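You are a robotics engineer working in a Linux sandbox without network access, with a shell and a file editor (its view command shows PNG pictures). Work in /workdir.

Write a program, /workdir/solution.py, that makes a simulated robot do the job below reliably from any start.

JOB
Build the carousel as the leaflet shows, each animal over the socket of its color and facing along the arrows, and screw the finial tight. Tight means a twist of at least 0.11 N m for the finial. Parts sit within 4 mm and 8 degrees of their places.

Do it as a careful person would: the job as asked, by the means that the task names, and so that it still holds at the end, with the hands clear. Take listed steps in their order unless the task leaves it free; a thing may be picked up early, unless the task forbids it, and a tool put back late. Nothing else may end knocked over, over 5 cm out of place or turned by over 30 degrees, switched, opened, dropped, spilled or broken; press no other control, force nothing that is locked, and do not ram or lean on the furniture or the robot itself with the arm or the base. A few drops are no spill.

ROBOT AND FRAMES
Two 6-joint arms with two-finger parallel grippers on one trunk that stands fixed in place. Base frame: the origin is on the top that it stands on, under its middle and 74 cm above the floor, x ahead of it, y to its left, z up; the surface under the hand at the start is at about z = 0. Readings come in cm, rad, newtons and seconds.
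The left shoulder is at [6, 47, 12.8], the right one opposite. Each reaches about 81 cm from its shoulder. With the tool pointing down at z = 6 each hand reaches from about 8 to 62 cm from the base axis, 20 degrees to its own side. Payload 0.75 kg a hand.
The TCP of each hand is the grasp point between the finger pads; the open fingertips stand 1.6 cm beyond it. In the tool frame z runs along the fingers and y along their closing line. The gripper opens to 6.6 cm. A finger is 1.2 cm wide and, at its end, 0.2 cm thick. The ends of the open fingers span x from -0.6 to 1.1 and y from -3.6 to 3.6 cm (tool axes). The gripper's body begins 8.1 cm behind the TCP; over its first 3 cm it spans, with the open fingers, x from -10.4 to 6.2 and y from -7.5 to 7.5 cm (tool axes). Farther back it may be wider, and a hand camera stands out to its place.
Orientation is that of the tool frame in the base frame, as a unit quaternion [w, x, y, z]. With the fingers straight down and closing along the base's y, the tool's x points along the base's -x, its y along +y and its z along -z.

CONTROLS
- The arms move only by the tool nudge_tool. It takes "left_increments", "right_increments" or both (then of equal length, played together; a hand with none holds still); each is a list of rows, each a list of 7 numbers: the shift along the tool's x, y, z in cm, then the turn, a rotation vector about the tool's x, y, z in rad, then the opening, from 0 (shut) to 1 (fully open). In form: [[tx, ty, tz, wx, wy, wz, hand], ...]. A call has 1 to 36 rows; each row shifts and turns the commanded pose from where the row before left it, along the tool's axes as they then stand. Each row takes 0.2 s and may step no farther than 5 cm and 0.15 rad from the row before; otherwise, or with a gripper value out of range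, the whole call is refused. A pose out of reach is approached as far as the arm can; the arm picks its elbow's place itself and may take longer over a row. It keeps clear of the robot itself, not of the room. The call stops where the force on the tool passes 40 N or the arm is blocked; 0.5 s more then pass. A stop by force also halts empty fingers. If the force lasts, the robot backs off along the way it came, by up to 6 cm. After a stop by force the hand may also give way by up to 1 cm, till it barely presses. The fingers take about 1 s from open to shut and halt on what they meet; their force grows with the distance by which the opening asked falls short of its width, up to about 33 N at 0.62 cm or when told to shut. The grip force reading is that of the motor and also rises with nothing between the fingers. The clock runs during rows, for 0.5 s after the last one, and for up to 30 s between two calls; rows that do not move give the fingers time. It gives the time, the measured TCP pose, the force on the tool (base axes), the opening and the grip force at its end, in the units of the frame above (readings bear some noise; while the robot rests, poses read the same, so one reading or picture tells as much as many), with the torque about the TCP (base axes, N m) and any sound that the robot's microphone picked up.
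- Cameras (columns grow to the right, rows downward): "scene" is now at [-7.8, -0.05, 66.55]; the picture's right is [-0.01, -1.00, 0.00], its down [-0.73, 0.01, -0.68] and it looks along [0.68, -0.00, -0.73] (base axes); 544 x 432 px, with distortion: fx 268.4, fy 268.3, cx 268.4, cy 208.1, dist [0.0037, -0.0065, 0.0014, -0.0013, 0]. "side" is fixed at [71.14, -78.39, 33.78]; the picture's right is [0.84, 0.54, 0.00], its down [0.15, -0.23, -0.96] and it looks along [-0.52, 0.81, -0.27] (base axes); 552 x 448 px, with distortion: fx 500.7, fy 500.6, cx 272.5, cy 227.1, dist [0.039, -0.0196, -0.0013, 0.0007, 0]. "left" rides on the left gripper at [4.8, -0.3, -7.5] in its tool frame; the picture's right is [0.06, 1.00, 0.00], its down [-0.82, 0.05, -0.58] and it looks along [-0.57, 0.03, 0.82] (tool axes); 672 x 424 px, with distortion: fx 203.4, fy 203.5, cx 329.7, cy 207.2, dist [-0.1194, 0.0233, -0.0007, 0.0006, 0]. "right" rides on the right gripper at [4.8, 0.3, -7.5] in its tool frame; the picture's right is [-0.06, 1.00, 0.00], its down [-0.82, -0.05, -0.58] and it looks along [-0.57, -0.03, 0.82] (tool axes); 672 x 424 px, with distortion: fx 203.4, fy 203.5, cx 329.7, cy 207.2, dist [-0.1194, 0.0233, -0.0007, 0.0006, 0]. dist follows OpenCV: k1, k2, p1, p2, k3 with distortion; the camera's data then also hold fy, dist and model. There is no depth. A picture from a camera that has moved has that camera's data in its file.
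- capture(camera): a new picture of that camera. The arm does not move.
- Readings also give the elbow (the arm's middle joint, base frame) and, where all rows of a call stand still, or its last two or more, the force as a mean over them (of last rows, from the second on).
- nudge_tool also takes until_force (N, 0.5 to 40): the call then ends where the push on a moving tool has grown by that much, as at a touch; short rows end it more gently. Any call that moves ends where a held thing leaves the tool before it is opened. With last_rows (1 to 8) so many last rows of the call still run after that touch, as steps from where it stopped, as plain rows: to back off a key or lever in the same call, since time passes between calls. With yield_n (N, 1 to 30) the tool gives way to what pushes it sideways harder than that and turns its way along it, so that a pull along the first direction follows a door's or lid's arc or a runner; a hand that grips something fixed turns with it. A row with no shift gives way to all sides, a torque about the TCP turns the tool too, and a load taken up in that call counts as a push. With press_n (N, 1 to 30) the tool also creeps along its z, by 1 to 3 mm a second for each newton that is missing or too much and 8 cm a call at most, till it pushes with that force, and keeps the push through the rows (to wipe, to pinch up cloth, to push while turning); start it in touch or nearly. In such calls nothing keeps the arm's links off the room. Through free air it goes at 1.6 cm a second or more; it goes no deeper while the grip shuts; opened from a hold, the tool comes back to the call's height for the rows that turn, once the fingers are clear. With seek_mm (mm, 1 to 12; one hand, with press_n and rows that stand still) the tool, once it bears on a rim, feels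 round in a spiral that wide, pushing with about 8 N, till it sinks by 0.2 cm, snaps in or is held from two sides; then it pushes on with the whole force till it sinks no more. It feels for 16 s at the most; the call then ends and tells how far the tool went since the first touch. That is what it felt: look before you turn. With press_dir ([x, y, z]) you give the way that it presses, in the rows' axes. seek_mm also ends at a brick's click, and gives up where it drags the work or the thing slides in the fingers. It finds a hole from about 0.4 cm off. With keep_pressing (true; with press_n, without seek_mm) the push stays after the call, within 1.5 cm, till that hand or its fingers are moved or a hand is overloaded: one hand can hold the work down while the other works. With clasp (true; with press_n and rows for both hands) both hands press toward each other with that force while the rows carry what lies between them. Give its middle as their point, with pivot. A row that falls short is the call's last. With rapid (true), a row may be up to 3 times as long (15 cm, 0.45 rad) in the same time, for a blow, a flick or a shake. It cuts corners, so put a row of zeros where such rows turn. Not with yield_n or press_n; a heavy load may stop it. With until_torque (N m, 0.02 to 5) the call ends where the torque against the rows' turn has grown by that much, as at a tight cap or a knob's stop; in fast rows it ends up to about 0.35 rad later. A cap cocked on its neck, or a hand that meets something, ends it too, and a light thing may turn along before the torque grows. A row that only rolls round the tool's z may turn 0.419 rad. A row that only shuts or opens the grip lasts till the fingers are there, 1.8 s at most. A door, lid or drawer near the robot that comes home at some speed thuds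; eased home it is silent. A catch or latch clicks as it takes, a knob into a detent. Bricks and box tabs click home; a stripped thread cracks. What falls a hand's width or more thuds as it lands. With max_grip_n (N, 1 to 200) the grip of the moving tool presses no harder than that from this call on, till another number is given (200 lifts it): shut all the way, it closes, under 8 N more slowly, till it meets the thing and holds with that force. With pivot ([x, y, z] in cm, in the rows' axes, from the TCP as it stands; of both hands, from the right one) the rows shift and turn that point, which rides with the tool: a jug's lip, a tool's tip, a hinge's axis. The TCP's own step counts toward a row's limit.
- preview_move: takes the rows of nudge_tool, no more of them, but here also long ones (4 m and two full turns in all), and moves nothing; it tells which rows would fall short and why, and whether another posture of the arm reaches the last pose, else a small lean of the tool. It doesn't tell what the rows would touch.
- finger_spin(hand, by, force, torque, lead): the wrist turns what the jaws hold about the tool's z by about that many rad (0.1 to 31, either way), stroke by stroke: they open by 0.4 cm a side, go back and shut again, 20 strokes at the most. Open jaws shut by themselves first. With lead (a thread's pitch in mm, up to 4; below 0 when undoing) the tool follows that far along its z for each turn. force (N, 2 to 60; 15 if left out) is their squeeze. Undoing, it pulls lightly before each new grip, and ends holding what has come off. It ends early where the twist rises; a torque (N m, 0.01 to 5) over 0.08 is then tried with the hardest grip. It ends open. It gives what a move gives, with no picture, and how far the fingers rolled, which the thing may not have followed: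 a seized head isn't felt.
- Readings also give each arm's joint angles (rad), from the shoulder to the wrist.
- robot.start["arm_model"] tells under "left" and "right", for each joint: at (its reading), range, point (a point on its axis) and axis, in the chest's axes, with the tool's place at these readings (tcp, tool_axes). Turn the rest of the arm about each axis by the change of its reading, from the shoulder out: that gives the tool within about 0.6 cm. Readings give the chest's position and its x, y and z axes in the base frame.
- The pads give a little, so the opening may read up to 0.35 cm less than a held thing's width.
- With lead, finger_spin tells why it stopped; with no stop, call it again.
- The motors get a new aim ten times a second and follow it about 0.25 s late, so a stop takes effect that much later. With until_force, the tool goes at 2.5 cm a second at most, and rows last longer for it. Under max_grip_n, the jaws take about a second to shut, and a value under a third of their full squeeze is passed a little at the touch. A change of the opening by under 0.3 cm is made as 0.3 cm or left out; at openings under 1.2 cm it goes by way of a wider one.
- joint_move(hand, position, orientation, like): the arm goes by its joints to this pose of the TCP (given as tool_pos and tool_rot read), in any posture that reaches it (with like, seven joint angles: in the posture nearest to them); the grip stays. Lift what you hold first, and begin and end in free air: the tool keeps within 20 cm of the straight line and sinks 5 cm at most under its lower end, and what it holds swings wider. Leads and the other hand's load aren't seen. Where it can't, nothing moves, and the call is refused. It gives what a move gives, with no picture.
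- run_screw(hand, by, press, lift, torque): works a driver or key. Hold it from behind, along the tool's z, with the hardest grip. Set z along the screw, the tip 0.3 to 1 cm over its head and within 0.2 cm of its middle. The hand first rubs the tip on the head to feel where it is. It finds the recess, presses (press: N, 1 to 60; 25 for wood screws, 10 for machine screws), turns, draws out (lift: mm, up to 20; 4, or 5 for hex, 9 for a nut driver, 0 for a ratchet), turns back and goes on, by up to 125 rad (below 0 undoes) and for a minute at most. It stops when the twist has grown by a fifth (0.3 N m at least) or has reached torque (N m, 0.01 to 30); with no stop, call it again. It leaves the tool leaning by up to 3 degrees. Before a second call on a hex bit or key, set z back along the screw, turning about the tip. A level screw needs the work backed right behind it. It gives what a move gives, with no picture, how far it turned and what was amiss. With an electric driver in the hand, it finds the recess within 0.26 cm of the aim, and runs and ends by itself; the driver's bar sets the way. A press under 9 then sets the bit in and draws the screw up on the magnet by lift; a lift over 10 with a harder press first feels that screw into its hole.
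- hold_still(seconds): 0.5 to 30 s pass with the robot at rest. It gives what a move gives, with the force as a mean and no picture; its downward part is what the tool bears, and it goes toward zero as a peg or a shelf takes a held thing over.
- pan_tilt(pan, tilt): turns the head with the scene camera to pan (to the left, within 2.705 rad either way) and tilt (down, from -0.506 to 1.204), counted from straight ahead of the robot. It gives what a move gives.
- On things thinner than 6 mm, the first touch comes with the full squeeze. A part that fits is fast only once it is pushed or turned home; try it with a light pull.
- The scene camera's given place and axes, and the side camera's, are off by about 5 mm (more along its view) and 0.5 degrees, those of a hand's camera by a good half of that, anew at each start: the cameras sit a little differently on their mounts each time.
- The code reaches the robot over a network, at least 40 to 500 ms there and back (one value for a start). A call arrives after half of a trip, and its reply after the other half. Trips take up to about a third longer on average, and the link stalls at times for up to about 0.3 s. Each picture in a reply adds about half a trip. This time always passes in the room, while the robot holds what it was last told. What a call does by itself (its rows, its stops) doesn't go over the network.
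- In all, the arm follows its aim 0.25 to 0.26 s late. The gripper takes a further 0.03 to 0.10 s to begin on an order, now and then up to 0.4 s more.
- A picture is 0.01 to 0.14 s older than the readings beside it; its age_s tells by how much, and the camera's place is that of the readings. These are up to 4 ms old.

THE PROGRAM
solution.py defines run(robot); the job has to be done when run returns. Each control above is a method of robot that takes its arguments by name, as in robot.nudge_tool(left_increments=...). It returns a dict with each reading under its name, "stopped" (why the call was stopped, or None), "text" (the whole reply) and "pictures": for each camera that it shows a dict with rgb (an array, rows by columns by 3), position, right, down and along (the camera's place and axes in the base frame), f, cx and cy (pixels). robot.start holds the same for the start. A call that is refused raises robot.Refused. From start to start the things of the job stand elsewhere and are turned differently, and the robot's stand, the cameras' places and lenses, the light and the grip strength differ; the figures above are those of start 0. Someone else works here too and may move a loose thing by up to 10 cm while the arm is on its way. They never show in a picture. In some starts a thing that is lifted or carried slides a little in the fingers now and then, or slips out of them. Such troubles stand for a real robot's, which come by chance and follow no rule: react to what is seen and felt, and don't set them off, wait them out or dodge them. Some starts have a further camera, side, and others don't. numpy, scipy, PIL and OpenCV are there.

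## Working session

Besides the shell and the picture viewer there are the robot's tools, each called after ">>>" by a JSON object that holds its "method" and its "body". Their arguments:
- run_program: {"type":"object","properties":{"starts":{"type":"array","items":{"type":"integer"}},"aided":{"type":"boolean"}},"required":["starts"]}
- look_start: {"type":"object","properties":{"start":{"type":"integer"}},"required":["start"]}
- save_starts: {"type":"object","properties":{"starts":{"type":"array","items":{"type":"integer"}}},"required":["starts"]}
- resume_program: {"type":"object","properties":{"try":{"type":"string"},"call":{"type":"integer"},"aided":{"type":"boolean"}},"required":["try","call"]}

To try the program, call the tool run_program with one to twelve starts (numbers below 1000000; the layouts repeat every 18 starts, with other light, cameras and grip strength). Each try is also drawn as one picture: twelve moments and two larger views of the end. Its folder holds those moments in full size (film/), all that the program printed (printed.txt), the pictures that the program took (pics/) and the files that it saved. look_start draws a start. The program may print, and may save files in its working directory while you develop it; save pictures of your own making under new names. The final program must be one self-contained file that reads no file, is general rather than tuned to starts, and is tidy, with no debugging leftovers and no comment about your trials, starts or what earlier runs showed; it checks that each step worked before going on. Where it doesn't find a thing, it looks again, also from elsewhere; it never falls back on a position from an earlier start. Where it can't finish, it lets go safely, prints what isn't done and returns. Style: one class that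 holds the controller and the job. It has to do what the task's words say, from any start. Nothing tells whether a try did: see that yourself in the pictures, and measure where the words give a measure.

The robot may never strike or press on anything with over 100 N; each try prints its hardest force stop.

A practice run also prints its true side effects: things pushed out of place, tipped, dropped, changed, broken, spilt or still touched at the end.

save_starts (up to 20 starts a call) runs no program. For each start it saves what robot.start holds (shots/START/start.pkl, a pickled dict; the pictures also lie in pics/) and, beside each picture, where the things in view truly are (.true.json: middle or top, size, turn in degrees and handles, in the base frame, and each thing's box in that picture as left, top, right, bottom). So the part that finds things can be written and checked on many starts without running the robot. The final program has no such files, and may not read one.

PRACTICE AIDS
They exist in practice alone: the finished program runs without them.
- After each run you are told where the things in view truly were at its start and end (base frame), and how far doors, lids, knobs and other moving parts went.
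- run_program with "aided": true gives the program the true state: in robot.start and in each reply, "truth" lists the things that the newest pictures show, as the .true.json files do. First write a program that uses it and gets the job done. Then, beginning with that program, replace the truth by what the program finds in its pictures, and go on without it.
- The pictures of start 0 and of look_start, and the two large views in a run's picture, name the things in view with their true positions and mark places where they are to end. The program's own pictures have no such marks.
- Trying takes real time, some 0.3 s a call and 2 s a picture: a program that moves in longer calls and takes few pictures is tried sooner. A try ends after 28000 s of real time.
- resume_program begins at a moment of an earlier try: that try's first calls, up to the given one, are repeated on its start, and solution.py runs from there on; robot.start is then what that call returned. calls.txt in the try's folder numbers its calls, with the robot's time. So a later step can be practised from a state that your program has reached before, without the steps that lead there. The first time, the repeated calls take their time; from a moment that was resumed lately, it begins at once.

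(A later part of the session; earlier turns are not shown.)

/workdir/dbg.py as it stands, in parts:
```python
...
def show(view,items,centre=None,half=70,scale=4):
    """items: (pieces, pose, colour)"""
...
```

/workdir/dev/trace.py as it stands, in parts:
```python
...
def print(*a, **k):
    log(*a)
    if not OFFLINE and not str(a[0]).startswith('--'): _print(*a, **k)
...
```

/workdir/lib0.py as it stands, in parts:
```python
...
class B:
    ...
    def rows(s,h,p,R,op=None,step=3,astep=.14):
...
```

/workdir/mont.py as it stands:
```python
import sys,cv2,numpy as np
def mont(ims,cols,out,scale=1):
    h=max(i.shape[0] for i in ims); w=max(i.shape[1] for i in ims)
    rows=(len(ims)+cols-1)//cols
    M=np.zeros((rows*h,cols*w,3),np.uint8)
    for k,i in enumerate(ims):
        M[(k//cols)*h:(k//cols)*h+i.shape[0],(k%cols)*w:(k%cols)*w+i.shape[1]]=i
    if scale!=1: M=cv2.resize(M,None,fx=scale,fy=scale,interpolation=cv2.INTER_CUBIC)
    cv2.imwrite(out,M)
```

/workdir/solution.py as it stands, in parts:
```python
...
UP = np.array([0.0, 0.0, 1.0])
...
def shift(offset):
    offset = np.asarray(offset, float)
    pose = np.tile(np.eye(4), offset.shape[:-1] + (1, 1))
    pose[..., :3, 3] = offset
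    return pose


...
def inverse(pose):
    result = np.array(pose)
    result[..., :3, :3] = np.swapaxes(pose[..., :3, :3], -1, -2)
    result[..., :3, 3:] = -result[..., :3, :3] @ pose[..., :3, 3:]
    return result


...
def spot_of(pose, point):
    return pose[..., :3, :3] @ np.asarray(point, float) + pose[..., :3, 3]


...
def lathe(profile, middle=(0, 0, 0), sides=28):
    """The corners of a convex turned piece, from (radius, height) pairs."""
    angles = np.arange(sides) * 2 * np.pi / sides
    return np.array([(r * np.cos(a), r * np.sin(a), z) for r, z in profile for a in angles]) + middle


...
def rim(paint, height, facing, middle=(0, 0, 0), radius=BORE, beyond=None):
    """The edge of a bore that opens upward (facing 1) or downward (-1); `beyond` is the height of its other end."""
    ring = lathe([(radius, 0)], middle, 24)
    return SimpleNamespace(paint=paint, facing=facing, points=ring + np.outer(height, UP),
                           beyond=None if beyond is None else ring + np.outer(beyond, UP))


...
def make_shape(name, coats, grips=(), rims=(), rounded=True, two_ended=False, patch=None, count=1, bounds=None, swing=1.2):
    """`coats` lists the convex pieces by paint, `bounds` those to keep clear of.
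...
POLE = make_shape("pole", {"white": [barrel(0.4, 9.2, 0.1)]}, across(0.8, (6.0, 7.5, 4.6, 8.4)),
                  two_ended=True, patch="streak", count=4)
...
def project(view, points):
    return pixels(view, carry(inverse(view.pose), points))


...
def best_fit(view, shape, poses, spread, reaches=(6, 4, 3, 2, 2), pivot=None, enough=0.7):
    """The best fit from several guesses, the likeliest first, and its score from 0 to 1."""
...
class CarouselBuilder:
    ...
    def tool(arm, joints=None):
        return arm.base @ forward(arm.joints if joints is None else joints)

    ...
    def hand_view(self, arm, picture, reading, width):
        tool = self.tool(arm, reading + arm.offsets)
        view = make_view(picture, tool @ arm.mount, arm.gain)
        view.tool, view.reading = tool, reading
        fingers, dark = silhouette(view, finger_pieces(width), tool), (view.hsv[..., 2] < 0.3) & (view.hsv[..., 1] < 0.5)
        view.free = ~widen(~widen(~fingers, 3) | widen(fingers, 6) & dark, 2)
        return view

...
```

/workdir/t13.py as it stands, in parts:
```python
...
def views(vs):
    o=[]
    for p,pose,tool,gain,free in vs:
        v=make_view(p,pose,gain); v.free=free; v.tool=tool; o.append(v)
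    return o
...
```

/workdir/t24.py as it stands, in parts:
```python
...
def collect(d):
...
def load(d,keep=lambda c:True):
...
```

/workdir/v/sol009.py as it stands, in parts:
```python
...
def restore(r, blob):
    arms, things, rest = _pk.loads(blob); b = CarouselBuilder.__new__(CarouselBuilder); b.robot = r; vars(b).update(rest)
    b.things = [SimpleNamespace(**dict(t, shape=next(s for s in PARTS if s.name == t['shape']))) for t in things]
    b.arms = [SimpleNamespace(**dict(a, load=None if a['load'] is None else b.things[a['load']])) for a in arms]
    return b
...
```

```bash
cd /workdir; sed -n '/^def outline/,/^def locate/p' src/c_vision.py
```

```text
def outline(view, corners, spacing):
    """Points along the outline of a convex piece, and the outline's direction at each, in the camera's axes."""
    ahead = corners[corners[:, 2] > 0.3]
    if len(ahead) < 3:
        return np.zeros((0, 3)), np.zeros((0, 3))
    starts = ahead[cv2.convexHull(np.float32(ahead[:, :2] / ahead[:, 2:]), returnPoints=False)[:, 0]]
    ends = np.roll(starts, -1, 0)
    spans = np.minimum(length(pixels(view, ends) - pixels(view, starts)), 900) + 1e-6
    bounds = np.r_[0, np.cumsum(spans)]
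    count = int(np.clip(bounds[-1] / spacing, 10, 300))
    marks = (np.arange(count) + 0.5) / count * bounds[-1]
    edge = np.searchsorted(bounds, marks) - 1
    share = (marks - bounds[edge]) / spans[edge]
    share = share * starts[edge, 2] / (share * starts[edge, 2] + (1 - share) * ends[edge, 2])
    along = (ends - starts)[edge]
    return starts[edge] + share[:, None] * along, unit(along)


def fill(mask, spots):
    if len(spots):
        cv2.fillPoly(mask, [np.int32(np.clip(spots, -4000, 4000) * 8)], 1, shift=3)


def silhouette(view, pieces, pose):
    """The pixels that convex pieces at a pose cover."""
    mask = np.zeros(view.free.shape, np.uint8)
    seen = inverse(view.pose) @ pose
    for corners in pieces:
        fill(mask, pixels(view, outline(view, carry(seen, corners), 2)[0]))
    return mask > 0


def find_edges(view, spots, normals, paint, reach, shade):
    """How far along each normal an edge lies, in pixels, and whether there is one.

    At the edge the paint ends (shade 0) or falls into shade (1), or the shade ends (-1).
    """
    steps = np.arange(-reach - 3, reach + 3.1, 0.5)
    grid = np.float32(spots[:, None] + steps[:, None] * normals[:, None])
    colors = cv2.remap(view.rgb, grid, None, cv2.INTER_CUBIC)
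    middle = np.arange(6, len(steps) - 6)
    change = colors[:, middle - 1] - colors[:, middle + 1]
    slope = np.maximum(change.sum(2) * 0.6 * shade, 0) if shade else length(change)
    score = slope / (slope + 0.1) * np.exp(-0.5 * (steps[middle] / (reach + 1)) ** 2)
    match = cv2.remap(paint_map(view, paint), grid, None, cv2.INTER_LINEAR)
    match = (match + np.roll(match, 1, 1) + np.roll(match, -1, 1)) / 3
    if shade >= 0:
        score *= match[:, middle - 3]
    if shade <= 0 and paint not in ("white", "steel"):
        score *= 1 - match[:, middle + 4]
    best = middle[score.argmax(1)]
    across = colors[np.arange(len(best))[:, None], best[:, None] + np.arange(-4, 5)]
    step = across[:, 0] - across[:, -1]
    contrast = np.sum(step ** 2, 1) + 1e-6
    cover = np.clip(np.sum((across - across[:, -1:]) * step[:, None], 2) / contrast[:, None], -0.2, 1.2)
    offsets = steps[best] - 2.25 + 0.5 * cover.sum(1)
    return offsets, (score.max(1) > 0.12) & (np.abs(offsets - steps[best]) < 1.1) & (contrast > 0.005)


def leeway(eye, points, ring):
    """How far inside the other end of a bore the lines from an eye through points pass."""
    hits = eye + (points - eye) * (ring[:, 2:].mean() - eye[2]) / (points[:, 2:] - eye[2] + 1e-9)
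    return BORE - length(hits[:, :2])


def contours(view, shape, seen):
    """A shape's visible outlines and bore rims: points in the camera's axes, their pixels, normals, paint and kind."""
    curves = []
    for paint, pieces in shape.coats.items():
        outlines, covered = [outline(view, carry(seen, corners), 3) for corners in pieces], None
        if len(pieces) > 1:
            covered = np.zeros(view.free.shape, np.uint8)
            for points, _ in outlines:
                fill(covered, pixels(view, points))
        curves.append((*(np.concatenate(part) for part in zip(*outlines)), paint, covered, 0))
    eye = inverse(seen)[:3, 3]
    for bore in shape.rims:
        if bore.facing * unit(eye - bore.points.mean(0))[2] > 0.4:
            along = bore.facing * unit(np.roll(bore.points, -1, 0) - np.roll(bore.points, 1, 0)) @ seen[:3, :3].T
            edges = [(bore.points, np.ones(len(along), bool), 1)]
            if bore.beyond is not None:
                near, far = leeway(eye, bore.points, bore.beyond), leeway(eye, bore.beyond, bore.points)
                edges = [(bore.points, near < -0.13, 1), (bore.points, near > 0, 0),
                         (bore.beyond, far > 0.1, -1), (bore.beyond, (far > 0) & (far <= 0.1), 0)]
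            curves += [(carry(seen, points[chosen]), along[chosen], bore.paint, None, shade) for points, chosen, shade in edges]
    for points, along, paint, covered, shade in curves:
        spots = pixels(view, points)
        tangents = unit(pixels(view, points + 1e-3 * along) - spots)
        normals = np.stack([tangents[:, 1], -tangents[:, 0]], 1)
        usable = read_mask(view.free, spots) & (length(points) < 2.4 * points[:, 2])
        if covered is not None:
            usable &= ~read_mask(covered, spots + 1.8 * normals)
        if usable.any():
            yield points[usable], spots[usable], normals[usable], paint, shade


def match_contour(view, shape, seen, reach):
    """Pairs points on a shape's contour with edges in the picture; `seen` is its pose in the camera's axes."""
    found, tried = [(np.zeros((0, 3)), np.zeros((0, 2)), np.zeros(0))], 0
    for points, spots, normals, paint, shade in contours(view, shape, seen):
        offsets, good = find_edges(view, spots, normals, paint, reach, shade)
        found.append((carry(inverse(seen), points[good]), normals[good], (np.sum(spots * normals, 1) + offsets)[good]))
        tried += len(points)
    return *(np.concatenate(f) for f in zip(*found)), tried


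def align(pairs, place, spread, reaches, start=None):
    """Fits parameters so that contours lie on the pictures' edges.

    `pairs` lists (view, shape); `place(parameters)` gives each shape's pose in its camera's axes;
    `spread` tells how far from zero each parameter is expected. Returns the parameters and the
    share of the visible contour that lies on an edge.
    """
    spread = np.asarray(spread, float)
    values = np.zeros(len(spread)) if start is None else np.array(start, float)
    share = 0.0
    for reach in reaches:
        matches = [match_contour(view, shape, seen, reach) for (view, shape), seen in zip(pairs, place(values))]

        def misses(trial):
            return np.concatenate([np.sum(pixels(view, carry(seen, points)) * normals, 1) - edges
                                   for (view, _), seen, (points, normals, edges, _) in zip(pairs, place(trial), matches)])

        miss = misses(values)
        slopes = np.stack([(misses(values + 1e-4 * step) - miss) / 1e-4 for step in np.eye(len(values))], 1)
        for _ in range(3):
            weights = 1 / (1 + (4 * miss / reach) ** 2) / max(1, reach / 2)
            change = np.linalg.solve(slopes.T @ (slopes * weights[:, None]) + np.diag(spread ** -2),
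                                     -slopes.T @ (miss * weights) - values / spread ** 2)
            values, miss = values + change, miss + slopes @ change
        share = np.sum(np.exp(-miss ** 2)) / max(12, sum(match[3] for match in matches))
    return values, share


def fit_pose(views, shape, pose, spread, reaches=(6, 4, 3, 2, 2), pivot=None):
    """Refines a shape's pose; `spread` holds shifts along, then turns about the axes of `pivot`."""
    pivot = shift(spot_of(pose, shape.middle)) if pivot is None else pivot
    eyes, local = [inverse(view.pose) @ pivot for view in views], inverse(pivot) @ pose

    def place(step):
        moved = twist(step) @ local
        return [eye @ moved for eye in eyes]

    step, share = align([(view, shape) for view in views], place, spread, reaches)
    return pivot @ twist(step) @ local, share


def best_fit(view, shape, poses, spread, reaches=(6, 4, 3, 2, 2), pivot=None, enough=0.7):
    """The best fit from several guesses, the likeliest first, and its score from 0 to 1."""
    best = (poses[0], 0.0)
    for k, pose in enumerate(poses):
        pose, share = fit_pose([view], shape, pose, spread, reaches, pivot)
        score = share * min(1.0, 1.15 * coverage(view, shape, pose)[1])
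        if score > best[1] + 0.08 * (k > 0):
            best = (pose, score)
        if best[1] > enough:
            break
    return best


def find_blobs(view, paint, least, allowed=True, bridge=0):
    """Masks of the connected patches of a paint, largest first; gaps up to twice `bridge` are closed."""
    painted = close_gaps((paint_map(view, paint) > 0.5) & allowed, bridge)
    count, labels, stats, _ = cv2.connectedComponentsWithStats(np.uint8(painted & view.free & allowed))
    areas = stats[:, cv2.CC_STAT_AREA]
    return [labels == k for k in sorted(range(1, count), key=lambda k: -areas[k])[:12] if areas[k] >= least]


def centroid(mask):
    return np.argwhere(mask).mean(0)[::-1]


def nearest_blob(view, paint, spot, size):
    """The patch of a paint that best passes for a thing of a size near a spot, or None."""
    scale = view.focal[0] / length(spot - view.pose[:3, 3])
    middle = project(view, [spot])[0]
    blobs = [(length(centroid(blob) - middle) / scale + 0.5 * abs(np.log(blob.sum() / (size * scale) ** 2)), k, blob)
             for k, blob in enumerate(find_blobs(view, paint, 0.12 * (size * scale) ** 2, bridge=size * scale / 25))]
    return min(blobs)[2] if blobs and min(blobs)[0] < 3.5 + size / 4 else None


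def tangent_planes(view, blob):
    """Planes through the camera that touch a patch all round, as normals and offsets."""
    rim = np.argwhere(widen(blob, 1) & ~blob)[:, ::-1]
    rays = unit(sight(view, rim) @ view.pose[:3, :3].T)
    middle = unit(rays.mean(0))
    across = unit(np.cross(middle, view.pose[:3, 1]))
    ways = carry(turn(Z, np.arange(24) * 15 * DEG), [(1, 0, 0)])[:, 0, :2] @ np.array([across, np.cross(middle, across)])
    reaches = rays @ ways.T / (rays @ middle)[:, None]
    normals = unit(ways - (reaches.max(0) - 0.5 / view.focal[0])[:, None] * middle)
    normals = normals[read_mask(view.free, rim[reaches.argmax(0)])]
    return normals, normals @ view.pose[:3, 3]


def attitudes(shape):
    """Orientations that cover all the ways in which a part may stand, lie or lean."""
    if shape.radius > 5:
        return np.eye(4)[None]
    rings = [(lean, max(1, round(np.sin(lean * DEG) * 28))) for lean in range(0, 91 if shape.two_ended else 181, 15)]
    axes = np.concatenate([turn(Z, np.arange(count) * 2 * np.pi / count) @ turn(Y, lean * DEG) for lean, count in rings])
    spins = turn(Z, np.arange(1 if shape.rounded else 24) * 15 * DEG)
    return (axes[:, None] @ spins).reshape(-1, 4, 4)


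def filled(blob):
    patch = np.zeros(blob.shape, np.uint8)
    return cv2.drawContours(patch, cv2.findContours(np.uint8(blob), cv2.RETR_EXTERNAL, cv2.CHAIN_APPROX_SIMPLE)[0], -1, 1, -1) > 0


def agreement(views, blobs, shape, pose):
    """How well a shape's silhouettes match the patches, from 0 to 1."""
    shares = []
    for view, blob in zip(views, blobs):
        drawn, patch = silhouette(view, shape.pieces, pose) & view.free, filled(blob)
        shares.append(np.sum(drawn & patch) / np.sum(drawn | patch))
    return np.mean(shares)


def coverage(view, shape, pose):
    """The share of a shape's silhouette that is in plain view, and the share of that which bears its paints."""
    drawn = silhouette(view, shape.pieces, pose)
    visible = drawn & view.free
    painted = np.max([paint_map(view, paint)[visible] for paint in shape.coats], 0)
    return visible.sum() / max(1, drawn.sum()), painted.sum() / max(1, visible.sum())


def turn_to_sockets(views, pose):
    """Turns the platform's pose until its sockets lie on their colors."""
    poses = pose @ turn(Z, np.arange(180) * 2 * DEG)
    votes = np.zeros(len(poses))
    for view, paint in product(views, SOCKET_PAINTS):
        spots = carry(poses, lathe([(0.7, SOCKET_TOP)], socket_spot(paint), 8))
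        votes += read_mask(paint_map(view, paint) > 0.5, project(view, spots)).sum(1)
    return poses[votes.argmax()]


def hole_agrees(view, poses):
    """Which poses of the finial have its hole where a dark spot shows on it, or turned away if none does."""
    rays, value = poses[:, :3, 3] - view.pose[:3, 3], view.hsv[..., 2]
    facing, scale = np.sum(unit(rays) * poses[:, :3, 2], 1), view.focal[0] / length(rays).mean()
    around = cv2.morphologyEx(value, cv2.MORPH_CLOSE, disc(0.6 * scale))
    dark = (value < 0.6 * around) & ~widen(~(silhouette(view, FINIAL.pieces, poses[0]) & view.free), 2)
    spots = project(view, poses[:, :3, 3])
    if dark.sum() < 0.06 * scale ** 2:
        return (facing < 0.45) | ~read_mask(view.free, spots)
    return (facing > 0.1) & (length(spots - centroid(dark)) < 0.5 * scale) | (dark.sum() < 0.15 * scale ** 2) & (facing < 0.45)


def locate(views, shape, spot):
```

```bash
cd /workdir; cat > t83.py <<'E'
import sys,os,pickle
from t24 import *
for a in sys.argv[1:]:
    run,upto=a.split(':'); os.environ['UPTO']=upto
    f='runs/%s/poles.pkl'%run
    if os.path.exists(f): continue
    out=collect('runs/'+run); keep=[]
    import solution as S
    for k,o in enumerate(out):
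        if o['by']=='feel':
            b=S.restore(None,o['state']); arm=next(a for a in b.arms if a.name==o['arm'])
            if arm.load and arm.load.shape.name=='pole': keep.append(o)
    pickle.dump(keep,open(f,'wb')); os.remove('runs/%s/views.pkl'%run); print(run,len(keep),flush=True)
E
(timeout 560 python3 t83.py 035_start72:295 035_start89:330 033_start66:300 035_start77:470 035_start83:380 035_start74:340 035_start76:340 > o1.txt 2>&1 &
timeout 560 python3 t83.py 035_start81:400 032_start36:340 035_start87:350 033_start70:330 035_start78:340 035_start80:340 035_start85:340 > o2.txt 2>&1; wait); cat o1.txt o2.txt
```

```text
035_start72 4
035_start89 16
033_start66 7
035_start77 22
035_start83 16
035_start74 18
035_start76 15
035_start81 16
032_start36 16
035_start87 16
033_start70 16
035_start78 15
035_start80 15
035_start85 12
```

```bash
cd /workdir; cat > t84.py <<'E'
import sys,glob,pickle,builtins
import solution as S
from solution import *
P=builtins.print
def cap(r,h):
    c=rim("white",h,1,radius=r); c.points=c.points[::-1]; return make_shape("pole",POLE.coats,rims=[c])
def feel(view,arm,hold,share,shape,offs,enough):
    pads=view.tool@shift([0.35,0,1]); g=view.tool@hold@shift(np.outer(offs,UP))
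    pose,share=best_fit(view,shape,g,[0.15,0.05,0.1,0.01,0.04,0.01],(8,5,3,2,2),pads,enough=enough(share))
    return inverse(view.tool)@pose,share
V=[(POLE,(0,-0.4,0.4,-0.8),lambda s:min(0.7,0.85*s)),(cap(0.35,9.15),(0,-0.4,0.4,-0.8),lambda s:min(0.7,0.85*s)),(cap(0.35,9.15),(0,-0.4,0.4,-0.8,0.8),lambda s:0.7)]
if __name__=='__main__':
  for f in sorted(glob.glob('runs/*/poles.pkl')):
    O=pickle.load(open(f,'rb')); rows=[]
    for o in O:
        b=S.restore(None,o['state']); arm=next(a for a in b.arms if a.name==o['arm']); v=b.hand_view(arm,o['picture'],o['reading'],o['width'])
        if arm.share==1.0: st=[(arm.hold,1.0)]*len(V); prior=arm.hold; rows.append([o['call']]+[[] for _ in V])
        for k,(shape,offs,en) in enumerate(V):
            st[k]=feel(v,arm,*st[k],shape,offs,en); d=(inverse(prior)@st[k][0])[:3,3]*10
            rows[-1][k+1].append('%4.1f/%2d'%(d[2],st[k][1]*100))
    for r in rows: P(f.split('/')[1],r[0],' | '.join(' '.join(x) for x in r[1:]))
E
timeout 550 python3 t84.py
```

```text
032_start36 228 -0.2/58 -0.4/82 -0.1/83  0.2/81 | -0.7/51 -0.7/62 -0.8/68 -1.0/59 | -0.7/51 -0.7/62 -0.8/68 -1.0/59
032_start36 255 -0.3/77 -0.1/93 -0.1/86  0.2/82 | -3.4/67 -3.1/70 -3.1/72 -3.1/69 | -3.4/67 -3.1/70 -3.1/72 -3.1/69
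032_start36 289 -0.1/75  0.1/87  0.2/84  0.6/75 |  3.6/68  3.8/73  4.4/72  4.7/69 |  3.6/68  3.8/73  4.4/72  4.7/69
032_start36 317 -4.3/57 -4.5/73 -4.6/76 -4.5/82 | -1.3/56 -1.2/57 -0.9/61 -0.9/61 | -1.3/56 -4.6/66 -4.8/67 -4.9/76
033_start66 231 -8.8/63 -9.1/57 -9.1/61 -9.0/69 | -8.7/42 -9.0/44 -9.2/43 -9.2/58 | -8.7/42 -0.1/62 -0.6/66 -1.2/68
033_start66 286  1.4/91  1.5/88  1.7/83 | -7.5/92 -11.2/73 -11.0/59 | -7.5/92 -11.2/73 -11.0/59
033_start70 217 -0.0/56  0.1/87  0.2/86  0.4/90 | -0.2/50 -0.6/65 -0.6/63 -0.2/67 | -0.2/50 -3.5/75 -3.6/72 -3.4/69
033_start70 250  0.4/70  0.3/88  0.4/85  0.6/76 | -2.6/68 -2.9/68 -3.0/69 -3.3/69 | -2.6/68 -2.9/68 -3.0/69 -3.3/69
033_start70 285 -0.0/81  0.2/83  0.3/78  0.7/85 | -3.0/66 -3.0/64 -2.8/68 -2.8/69 | -3.0/66 -3.0/64 -2.8/68 -2.8/69
033_start70 308  0.1/77  0.4/78  0.7/88  1.0/79 | -3.1/64 -2.8/69 -2.5/70 -2.6/63 | -3.1/64 -2.8/69 -2.5/70 -2.6/63
035_start72 261 -8.7/53 -8.8/54 -8.8/60 -8.8/62 | -0.3/36 -0.5/66 -0.9/61 -0.9/67 | -0.3/36 -0.5/66 -3.5/72 -2.9/68
035_start74 186  0.2/78  0.4/88  0.7/90  1.0/93 |  0.1/63  0.1/66  0.2/67  0.4/69 |  0.1/63  0.1/66  0.2/67  0.4/69
035_start74 212  2.7/80  2.3/85  1.8/85  1.7/85 |  0.1/57  0.3/66 -0.1/66 -0.3/67 |  0.1/57  0.3/66 -0.1/66 -0.3/67
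035_start74 240  1.0/76  0.8/83  0.7/76  0.9/79  1.0/71  1.5/81 |  0.8/57  0.4/66  0.6/59  0.3/71 -0.1/67 -0.4/70 |  0.8/57  0.4/66 -2.4/73 -2.1/75 -1.7/64 -1.6/70
035_start74 322  0.0/71  0.5/86  0.7/90  1.3/89 | -0.7/64 -0.6/69 -0.7/71 -0.4/66 | -0.7/64 -0.6/69 -0.7/71 -0.4/66
035_start76 217 -0.4/83 -0.4/64 -0.2/86 -0.2/80 | -0.1/66 -0.7/66 -1.0/72 -1.2/70 | -0.1/66 -0.7/66 -1.0/72 -1.2/70
035_start76 243 -0.3/76 -0.4/84 -0.4/78 -0.3/84 |  3.1/62  3.1/70  3.4/69  3.4/73 |  3.1/62  3.1/70  3.4/69  3.4/73
035_start76 287  0.2/87  0.1/75  0.2/95  0.3/75 | -0.1/72 -0.5/68 -0.7/71 -0.9/61 | -0.1/72 -0.5/68 -0.7/71 -0.9/61
035_start76 316  0.2/78  0.0/73  0.1/98 |  0.1/66 -0.2/70 -0.4/76 |  0.1/66 -0.2/70 -0.4/76
035_start77 188 -0.1/73 -0.4/75 -0.4/82 -0.2/88 | -3.2/64 -3.3/76 -3.5/72 -3.5/73 | -3.2/64 -3.3/76 -3.5/72 -3.5/73
035_start77 213  0.4/79  0.0/82  0.1/85  0.1/76 |  0.1/71 -0.3/64 -0.3/63  0.0/64 |  0.1/71 -3.4/76 -3.1/70 -2.8/62
035_start77 240  0.3/69  0.4/65  0.5/69  0.8/82 | -0.0/65 -0.1/66 -0.1/56 -0.2/65 | -0.0/65 -0.1/66 -0.1/56 -0.2/65
035_start77 264  0.1/81  0.3/80  3.8/73  7.2/54  6.6/61 -0.6/61 | -3.0/67 -2.5/69 -1.9/62  3.3/65  3.9/62  7.3/58 | -3.0/67 -2.5/69 -1.9/62  3.3/65  3.9/62  7.3/58
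035_start77 371  4.7/44  5.2/56  5.4/88  6.0/58 |  0.6/25  2.2/66  2.6/75  6.5/69 |  8.4/51  8.4/59  8.4/81  8.9/71
035_start78 193  0.0/81  0.2/60  0.3/71  0.6/65 | -0.4/65 -3.5/63 -3.3/68 -3.0/66 | -0.4/65 -3.5/63 -3.3/68 -3.0/66
035_start78 213  0.1/88  0.1/96  0.1/88  0.0/98  0.1/85  0.0/98  0.1/85  0.2/78 |  0.1/77 -0.0/80  0.1/71 -0.1/87 -0.1/72  0.0/68  0.1/69  0.2/71 |  0.1/77 -0.0/80  0.1/71 -0.1/87 -0.1/72 -3.2/84 -3.2/86 -3.1/81
035_start78 320  0.1/80  0.1/81  0.2/78 | -0.3/72 -0.8/65 -1.0/65 | -0.3/72 -0.8/65 -1.0/65
035_start80 225  0.6/68  0.1/78  0.0/76  0.1/82 |  0.4/56 -0.4/65 -1.1/67 -1.4/68 |  0.4/56 -3.0/76 -3.0/77 -2.9/76
035_start80 255  0.3/62 -0.0/89 -0.0/89  0.0/79 | -0.0/54  0.0/66  0.2/67  0.5/60 | -0.0/54  0.0/66 -2.7/76 -2.9/73
035_start80 299  0.8/90  1.0/90  0.8/81  0.9/81 |  1.0/66  0.9/69  0.5/68  0.0/65 |  6.7/80  6.7/66  6.3/64  6.0/62
035_start80 333  0.4/83  0.6/86  0.8/78 |  0.0/70 -0.3/70 -0.5/68 |  0.0/70 -0.3/70 -0.5/68
035_start81 252  0.6/80  0.4/79  0.3/84  0.5/87 |  0.2/70  0.0/61 -0.3/70  0.3/65 |  0.2/70 -3.0/72 -2.7/76 -2.4/68
035_start81 290  0.4/68  0.3/91  0.4/87  0.7/86 | -0.1/61  0.0/60 -0.1/71  0.3/63 | -0.1/61  0.0/60 -0.1/71 -2.8/73
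035_start81 337 -0.1/55  0.3/77  0.7/78  1.2/77 | -0.0/55  0.0/72  0.1/70  0.2/65 | -0.0/55  0.0/72  0.1/70  0.2/65
035_start81 374  3.4/79  3.1/84  3.0/83  3.1/85 |  0.1/65 -0.1/70 -0.1/70 -0.0/68 |  0.1/65 -0.1/70 -0.1/70 -0.0/68
035_start83 232 -0.3/81 -0.3/81 -0.2/81  0.1/81 | -0.5/62 -1.1/64 -1.5/66 -1.6/66 | -0.5/62 -1.1/64 -1.5/66 -4.2/75
035_start83 280 -0.5/78 -4.0/40 -3.7/76 -3.6/85 | -0.5/78 -0.8/73 -0.6/80 -0.5/88 | -0.5/78 -0.8/73 -0.6/80 -0.5/88
035_start83 313 -0.1/65  0.1/77  0.1/88  0.6/79 | -0.7/58 -0.8/64 -1.2/67 -1.3/62 | -0.7/58 -0.8/64 -1.2/67 -1.3/62
035_start83 335 -0.0/73 -0.2/83 -0.1/81 -0.0/88 |  0.1/55 -0.3/64 -0.8/63 -0.9/67 |  0.1/55 -2.8/72 -3.1/69 -2.9/73
035_start85 244 -0.0/90 -0.1/85  0.0/85  0.2/72 | -3.0/72 -3.1/67 -3.2/70 -3.0/68 | -3.0/72 -3.1/67 -3.2/70 -3.0/68
035_start85 281 -0.0/79 -0.2/83 -0.1/84  0.1/89 | -0.6/66 -1.6/71 -1.7/64 -1.6/67 | -0.6/66 -1.6/71 -1.7/64 -1.6/67
035_start85 313  0.0/73 -0.2/72 -0.3/73 -0.1/87 | -0.2/60 -0.8/60 -1.0/64 -1.2/63 | -0.2/60 -3.4/69 -3.4/74 -3.6/74
035_start87 238  3.1/73  2.8/65  2.8/83  2.7/74 | -0.0/55  0.1/60 -0.1/61  0.2/64 | -0.0/55 -2.9/68 -3.2/73 -3.1/72
035_start87 276  0.2/70  0.3/91  0.5/86  0.8/77 | -0.1/64  0.1/64  0.5/61  0.9/59 | -0.1/64  0.1/64  0.5/61  0.9/59
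035_start87 309  0.2/75  0.4/83  0.7/85  0.9/73 | -0.5/66 -0.8/66 -1.0/71 -1.6/64 | -0.5/66 -0.8/66 -1.0/71 -1.6/64
035_start87 332 -0.3/77  0.1/71  0.2/77  0.4/74 | -3.1/70 -2.9/67 -2.7/68 -2.8/68 | -3.1/70 -2.9/67 -2.7/68 -2.8/68
035_start89 182 -9.0/63 -9.0/59 -8.9/70 -8.9/78 |  0.2/50  0.3/47 -0.2/70 -0.7/66 |  0.2/50 -2.8/63 -2.6/73 -2.5/72
035_start89 231 -0.5/90 -0.1/65 -0.4/86 -0.3/84 | -0.6/57  0.5/64  0.6/62  1.3/66 | -0.6/57  0.5/64 -2.3/71 -1.2/63
035_start89 273  2.4/71  2.2/92  2.0/91  2.3/92 | -0.6/63 -0.3/58  0.2/62  1.3/61 | -0.6/63 -0.3/58  0.2/62  1.3/61
035_start89 307  0.0/86  0.2/67  0.3/88  0.4/82 | -0.3/70 -0.6/61 -0.6/65 -1.0/65 | -0.3/70 -0.6/61 -0.6/65 -1.0/65
```

```bash
cd /workdir; cat > t85.py <<'E'
import sys,pickle,builtins
import solution as S
from solution import *
from dbg import *
ims=[]
for a in sys.argv[1:]:
    run,cs=a.split(':'); O={o['call']:o for o in pickle.load(open('runs/%s/poles.pkl'%run,'rb'))}
    for c in map(int,cs.split(',')):
        o=O[c]; b=S.restore(None,o['state']); arm=next(a for a in b.arms if a.name==o['arm']); v=b.hand_view(arm,o['picture'],o['reading'],o['width'])
        pose=v.tool@arm.hold; centre=project(v,[spot_of(pose,(0,0,6.5))])[0]
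        im=show(v,[([lathe([(0.4,9.1)]),lathe([(0.4,0.1)])],pose,(0,255,0))],centre,55,3); cv2.putText(im,run[-2:]+':'+str(c),(5,20),0,.7,(0,255,255),2); ims.append(im)
mont(ims,6,'v/a.png')
E
python3 t85.py 035_start77:264,268,303,306,335,371,373,375,405 032_start36:317,322,332 035_start89:182,184 033_start66:231,286 035_start81:374 035_start87:238; grep -n "call 2[5-9][0-9]\|call [34][0-9][0-9]" -A9 runs/035_start77/trace.txt | sed -n 1,75p | cut -c1-250
```

```text
92:-- pole yellow call 256 t 527.9
93- plan left cost 0.9 w 0.8 tilt 45 at [12.5 36.5 1.2] lean 0 
94-  feel 264 [0.2 0.1 -0.0 -0.1 0.6 -0.0] sh 0.82 w 0.65
95:-- pole yellow call 264 t 545.7
96-  feel 266 [-0.2 0.3 -0.3 -0.1 -0.6 -0.1] sh 0.80 w 0.65
97-  platform [-179.5 -0.5 -0.4] 
98-  mouth [0.0 -0.2 -0.0] sh 0.91
99-  feel 268 [2.2 -0.3 -2.8 0.2 2.3 0.2] sh 0.73 w 0.65
100-  enter False [2.2 -2.4 1.2] [1.2 -1.1 0.9] [1.5 -1.0 0.9] [-0.7 -0.7 0.6] [2.3 -0.9 0.4]
101-Setback: the pole does not go in
102:-- pole yellow call 301 t 628.1
103-  feel 303 [2.6 0.1 -2.2 -0.1 -3.0 -0.1] sh 0.55 w 0.65
104-  platform [174.0 -0.0 -1.4] JUMP
105-  mouth [0.1 -0.4 -0.0] sh 0.93
106-  feel 306 [-0.4 -0.1 0.5 0.0 -0.6 0.1] sh 0.61 w 0.65
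107-  feel 335 [-5.1 0.0 5.5 0.2 -3.4 0.2] sh 0.62 w 0.65
108-  enter True [1.1 -2.4 2.9] [1.1 -2.1 2.9] [2.2 -2.0 2.6] [1.2 -0.6 1.3] [-1.1 1.3 -6.1] [-0.7 2.1 -11.6]
109-  release 336 [0.92 5.71 4.53] F [8 -4 -2]
110-  platform [166.1 0.0 -1.6] JUMP
111-  verify pole [-0.0 0.0 0.0 0.0 0.0 0.0] sh 0.00 cov [0.56 0.00]
--
118:-- pole yellow call 350 t 719.6
119- examine 359 pole -> pole [-7.3 6.9 2.2] lean 90
120- plan left cost 2.5 w 0.8 tilt 45 at [-7.3 6.9 2.2] lean 90 
121-  feel 371 [4.0 0.2 -2.6 -0.1 -1.5 -0.2] sh 0.45 w 0.65
122:-- pole yellow call 371 t 756.7
123-  feel 373 [1.1 -0.0 0.4 0.1 -0.1 0.1] sh 0.57 w 0.65
124-  platform [165.9 -0.1 -1.5] 
125-  mouth [0.1 -0.4 0.0] sh 0.88
126-  feel 375 [0.5 -0.0 0.4 -0.1 2.0 -0.1] sh 0.88 w 0.65
127-  feel 405 [1.3 0.2 0.2 -0.2 -3.2 -0.2] sh 0.59 w 0.65
128-  enter True [3.4 -2.6 4.4] [2.2 -4.9 3.9] [0.3 -2.5 3.4] [1.9 -4.7 2.7] [2.4 1.3 -7.6] [1.5 1.4 -11.2]
129-  release 406 [1.94 5.42 4.97] F [7 -4 0]
130-  platform [151.3 -0.4 -1.2] JUMP
131-  verify pole [0.0 -0.0 0.0 0.0 0.0 0.0] sh 0.00 cov [0.46 0.00]
--
138:-- pole yellow call 420 t 850.9
139- examine 429 pole -> None [-12.7 18.5 0.4] lean 90
140- examine 436 pole -> None [19.7 -57.0 0.4] lean 90
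141- examine 442 pole -> None [-2.8 -2.8 1.6] lean 90
142- examine 448 pole -> None [19.7 -57.3 0.4] lean 90
143- examine 457 pole -> None [-3.0 -3.0 1.6] lean 90
144- examine 463 pole -> None [-12.5 22.9 0.4] lean 90
145- examine 470 pole -> None [13.4 -57.2 0.4] lean 90
146- examine 477 pole -> None [-12.5 14.9 0.4] lean 90
147- sweep 479
```

View /workdir/v/a.png

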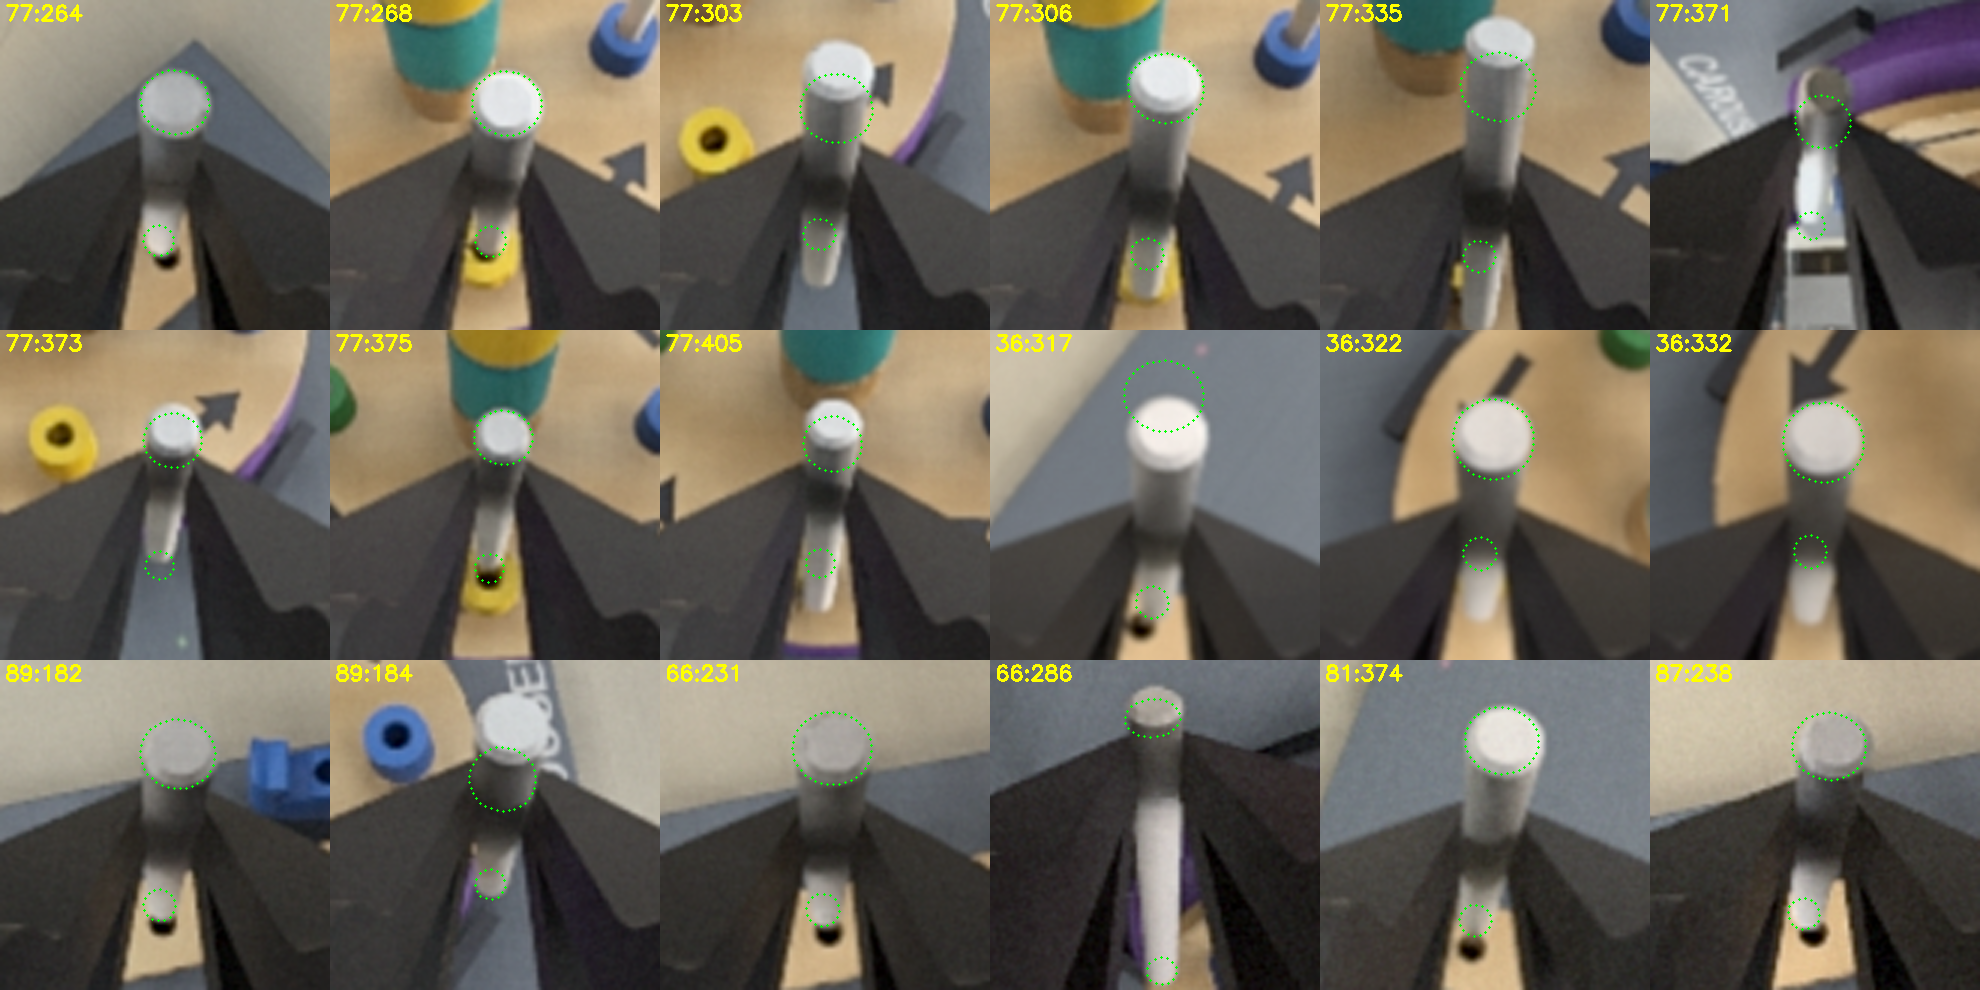

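```bash
cd /workdir; sed -n 1,100p src/c_vision.py; cat dbg.py
```

```text
# -------------------------------------------------------------------- vision

# hue, half its range, least saturation, least brightness
PAINTS = {"purple": (270, 26, 0.28, 0.10), "blue": (219, 16, 0.42, 0.14), "teal": (173, 27, 0.22, 0.10),
          "green": (125, 32, 0.28, 0.10), "yellow": (48, 15, 0.52, 0.20), "orange": (23, 11, 0.58, 0.22),
          "red": (0, 13, 0.48, 0.15), "pink": (332, 19, 0.30, 0.22), "wood": (35, 13, 0.32, 0.25)}
BOARD_COLOR = np.array([0.38, 0.405, 0.435])


def ramp(value):
    return np.clip(0.5 + value, 0, 1)


def picture_pose(picture):
    left, _, right = np.linalg.svd(np.stack([picture["right"], picture["down"], picture["along"]], 1))
    pose = shift(picture["position"])
    pose[:3, :3] = left @ right
    return pose


def make_view(picture, pose, gain):
    """A white-balanced picture with its camera's pose; `free` marks the pixels that nothing hides."""
    rgb = picture["rgb"] / np.float32(255)
    rgb *= np.float32(gain) + rgb ** 3 * np.float32(gain.mean() - gain)  # highlights carry less of the cast
    return SimpleNamespace(rgb=rgb, hsv=cv2.cvtColor(cv2.GaussianBlur(rgb, (0, 0), 0.6), cv2.COLOR_RGB2HSV),
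                           picture=picture, pose=pose, free=np.ones(rgb.shape[:2], bool), paints={},
                           focal=np.array([picture["f"], picture.get("fy", picture["f"])]),
                           middle=np.array([picture["cx"], picture["cy"]]),
                           lens=np.array(picture.get("dist", np.zeros(5)), float))


def pixels(view, points):
    """Where points given in the camera's axes show in the picture."""
    depth = np.maximum(points[..., 2], 1e-3)
    x, y = points[..., 0] / depth, points[..., 1] / depth
    k1, k2, p1, p2, k3 = view.lens
    square = np.minimum(x * x + y * y, 6)
    scale = 1 + square * (k1 + square * (k2 + square * k3))
    return view.middle + view.focal * np.stack([x * scale + 2 * p1 * x * y + p2 * (square + 2 * x * x),
                                                y * scale + 2 * p2 * x * y + p1 * (square + 2 * y * y)], -1)


def project(view, points):
    return pixels(view, carry(inverse(view.pose), points))


def sight(view, spots):
    """Lines of sight through pixels, in the camera's axes and at depth one."""
    flat = ((np.asarray(spots, float) - view.middle) / view.focal).reshape(-1, 1, 2)
    flat = cv2.undistortPointsIter(flat, np.eye(3), view.lens, None, None, (3, 30, 1e-9))[:, 0]
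    return np.c_[flat, np.ones(len(flat))]


def ground(view, spots, height):
    """The points at a height that show in these pixels."""
    rays, eye = sight(view, spots) @ view.pose[:3, :3].T, view.pose[:3, 3]
    return eye + rays * (height - eye[2]) / np.minimum(rays[:, 2:], -1e-3)


def paint_map(view, paint):
    """How much each pixel looks like a paint, from 0 to 1."""
    if paint not in view.paints:
        hue, saturation, value = np.moveaxis(view.hsv, 2, 0)
        if paint == "steel":
            match = np.ones(value.shape)
        elif paint == "board":
            match = ramp((view.rgb[..., 2] - view.rgb[..., 0]) / (value + 0.05) / 0.08) * ramp((0.42 - saturation) / 0.1)
        elif paint == "grey":
            match = ramp((0.4 - saturation) / 0.12)
        elif paint == "white":
            match = ramp((value - 0.15) / 0.1) * ramp((0.28 - saturation) / 0.1)
        elif paint == "streak":  # white, narrow and brighter than its surroundings, but no stripe of the canopy
            scale = view.focal[0] / max(10, view.pose[2, 3])
            excess = cv2.morphologyEx(np.maximum(view.rgb.min(2), 0.4), cv2.MORPH_TOPHAT, disc(1.2 * scale))
            match = ramp((excess - 0.1) / 0.06) * paint_map(view, "white") * ~close_gaps(paint_map(view, "red") > 0.5, 4 * scale)
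        elif paint == "brass":
            glint = ramp((value - 0.55) / 0.1) * ramp((saturation - 0.15) / 0.08) * ramp((11 - np.abs(hue - 57)) / 4)
            match = np.max([paint_map(view, "yellow"), glint, view.picture["rgb"].min(2) > 245], 0)
        elif paint == "striped":
            blend = ramp((22 - np.abs((hue + 180) % 360 - 180)) / 6) * ramp((saturation - 0.1) / 0.08)
            match = np.maximum(paint_map(view, "red"), ramp((value - 0.5) / 0.15) * np.maximum(blend, ramp((0.16 - saturation) / 0.08)))
        else:
            middle, span, vivid, bright = PAINTS[paint]
            match = (ramp((span - np.abs((hue - middle + 180) % 360 - 180)) / 6)
                     * ramp((saturation - vivid) / 0.12) * ramp((value - bright) / 0.08))
        view.paints[paint] = match.astype(np.float32)
    return view.paints[paint]


def read_mask(mask, spots, border=4):
    """A mask's values at pixels; false near and beyond the picture's border."""
    spots = np.rint(spots)
    inside = np.all((spots >= border) & (spots < np.array(mask.shape[::-1]) - border), -1)
    inside[inside] = mask[spots[inside][:, 1].astype(int), spots[inside][:, 0].astype(int)] > 0
    return inside


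def disc(radius):
    return cv2.getStructuringElement(cv2.MORPH_ELLIPSE, (2 * int(radius) + 1,) * 2)

from mont import mont
import cv2,numpy as np
import solution as S
def show(view,items,centre=None,half=70,scale=4):
    """items: (pieces, pose, colour)"""
    im=(np.clip(view.rgb,0,1)**.8*255).astype(np.uint8)[...,::-1]
    if centre is None: x0=y0=0; x1,y1=im.shape[1],im.shape[0]
    else:
        c=np.int32(np.clip(centre,half,np.array(im.shape[1::-1])-half)); x0,y0=c-half; x1,y1=c+half
    im=cv2.resize(im[y0:y1,x0:x1],None,fx=scale,fy=scale,interpolation=cv2.INTER_CUBIC)
    for pieces,pose,col in items:
        for p in pieces:
            u=S.pixels(view,S.outline(view,S.carry(S.inverse(view.pose)@pose,p),2)[0])
            for a in (u-[x0,y0]+.5)*scale-.5:
                if np.all(np.abs(a)<5000): cv2.circle(im,tuple(np.int32(np.rint(a)).tolist()),1 if scale>2 else 0,col,-1)
    return im
def showfit(view,shape,pose,half=50,scale=4,centre=None,reach=2):
    """model contour (white) and matched edges (green), misses (red)"""
    seen=S.inverse(view.pose)@pose
    if centre is None: centre=S.project(view,[S.spot_of(pose,shape.middle)])[0]
    im=show(view,[],centre,half,scale); c=np.int32(np.clip(centre,half,np.array(view.rgb.shape[1::-1])-half)); o=c-half
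    P=lambda u:tuple(np.int32(np.rint((u-o+.5)*scale-.5)).tolist())
    for pts,spots,normals,paint,hollow in S.contours(view,shape,seen):
        off,good=S.find_edges(view,spots,normals,paint,reach,hollow)
        for u,n,d,g in zip(spots,normals,off,good):
            cv2.circle(im,P(u),1,(255,255,255) if g else (0,0,255),-1)
            if g: cv2.line(im,P(u),P(u+n*d),(0,255,0),1)
    return im
```

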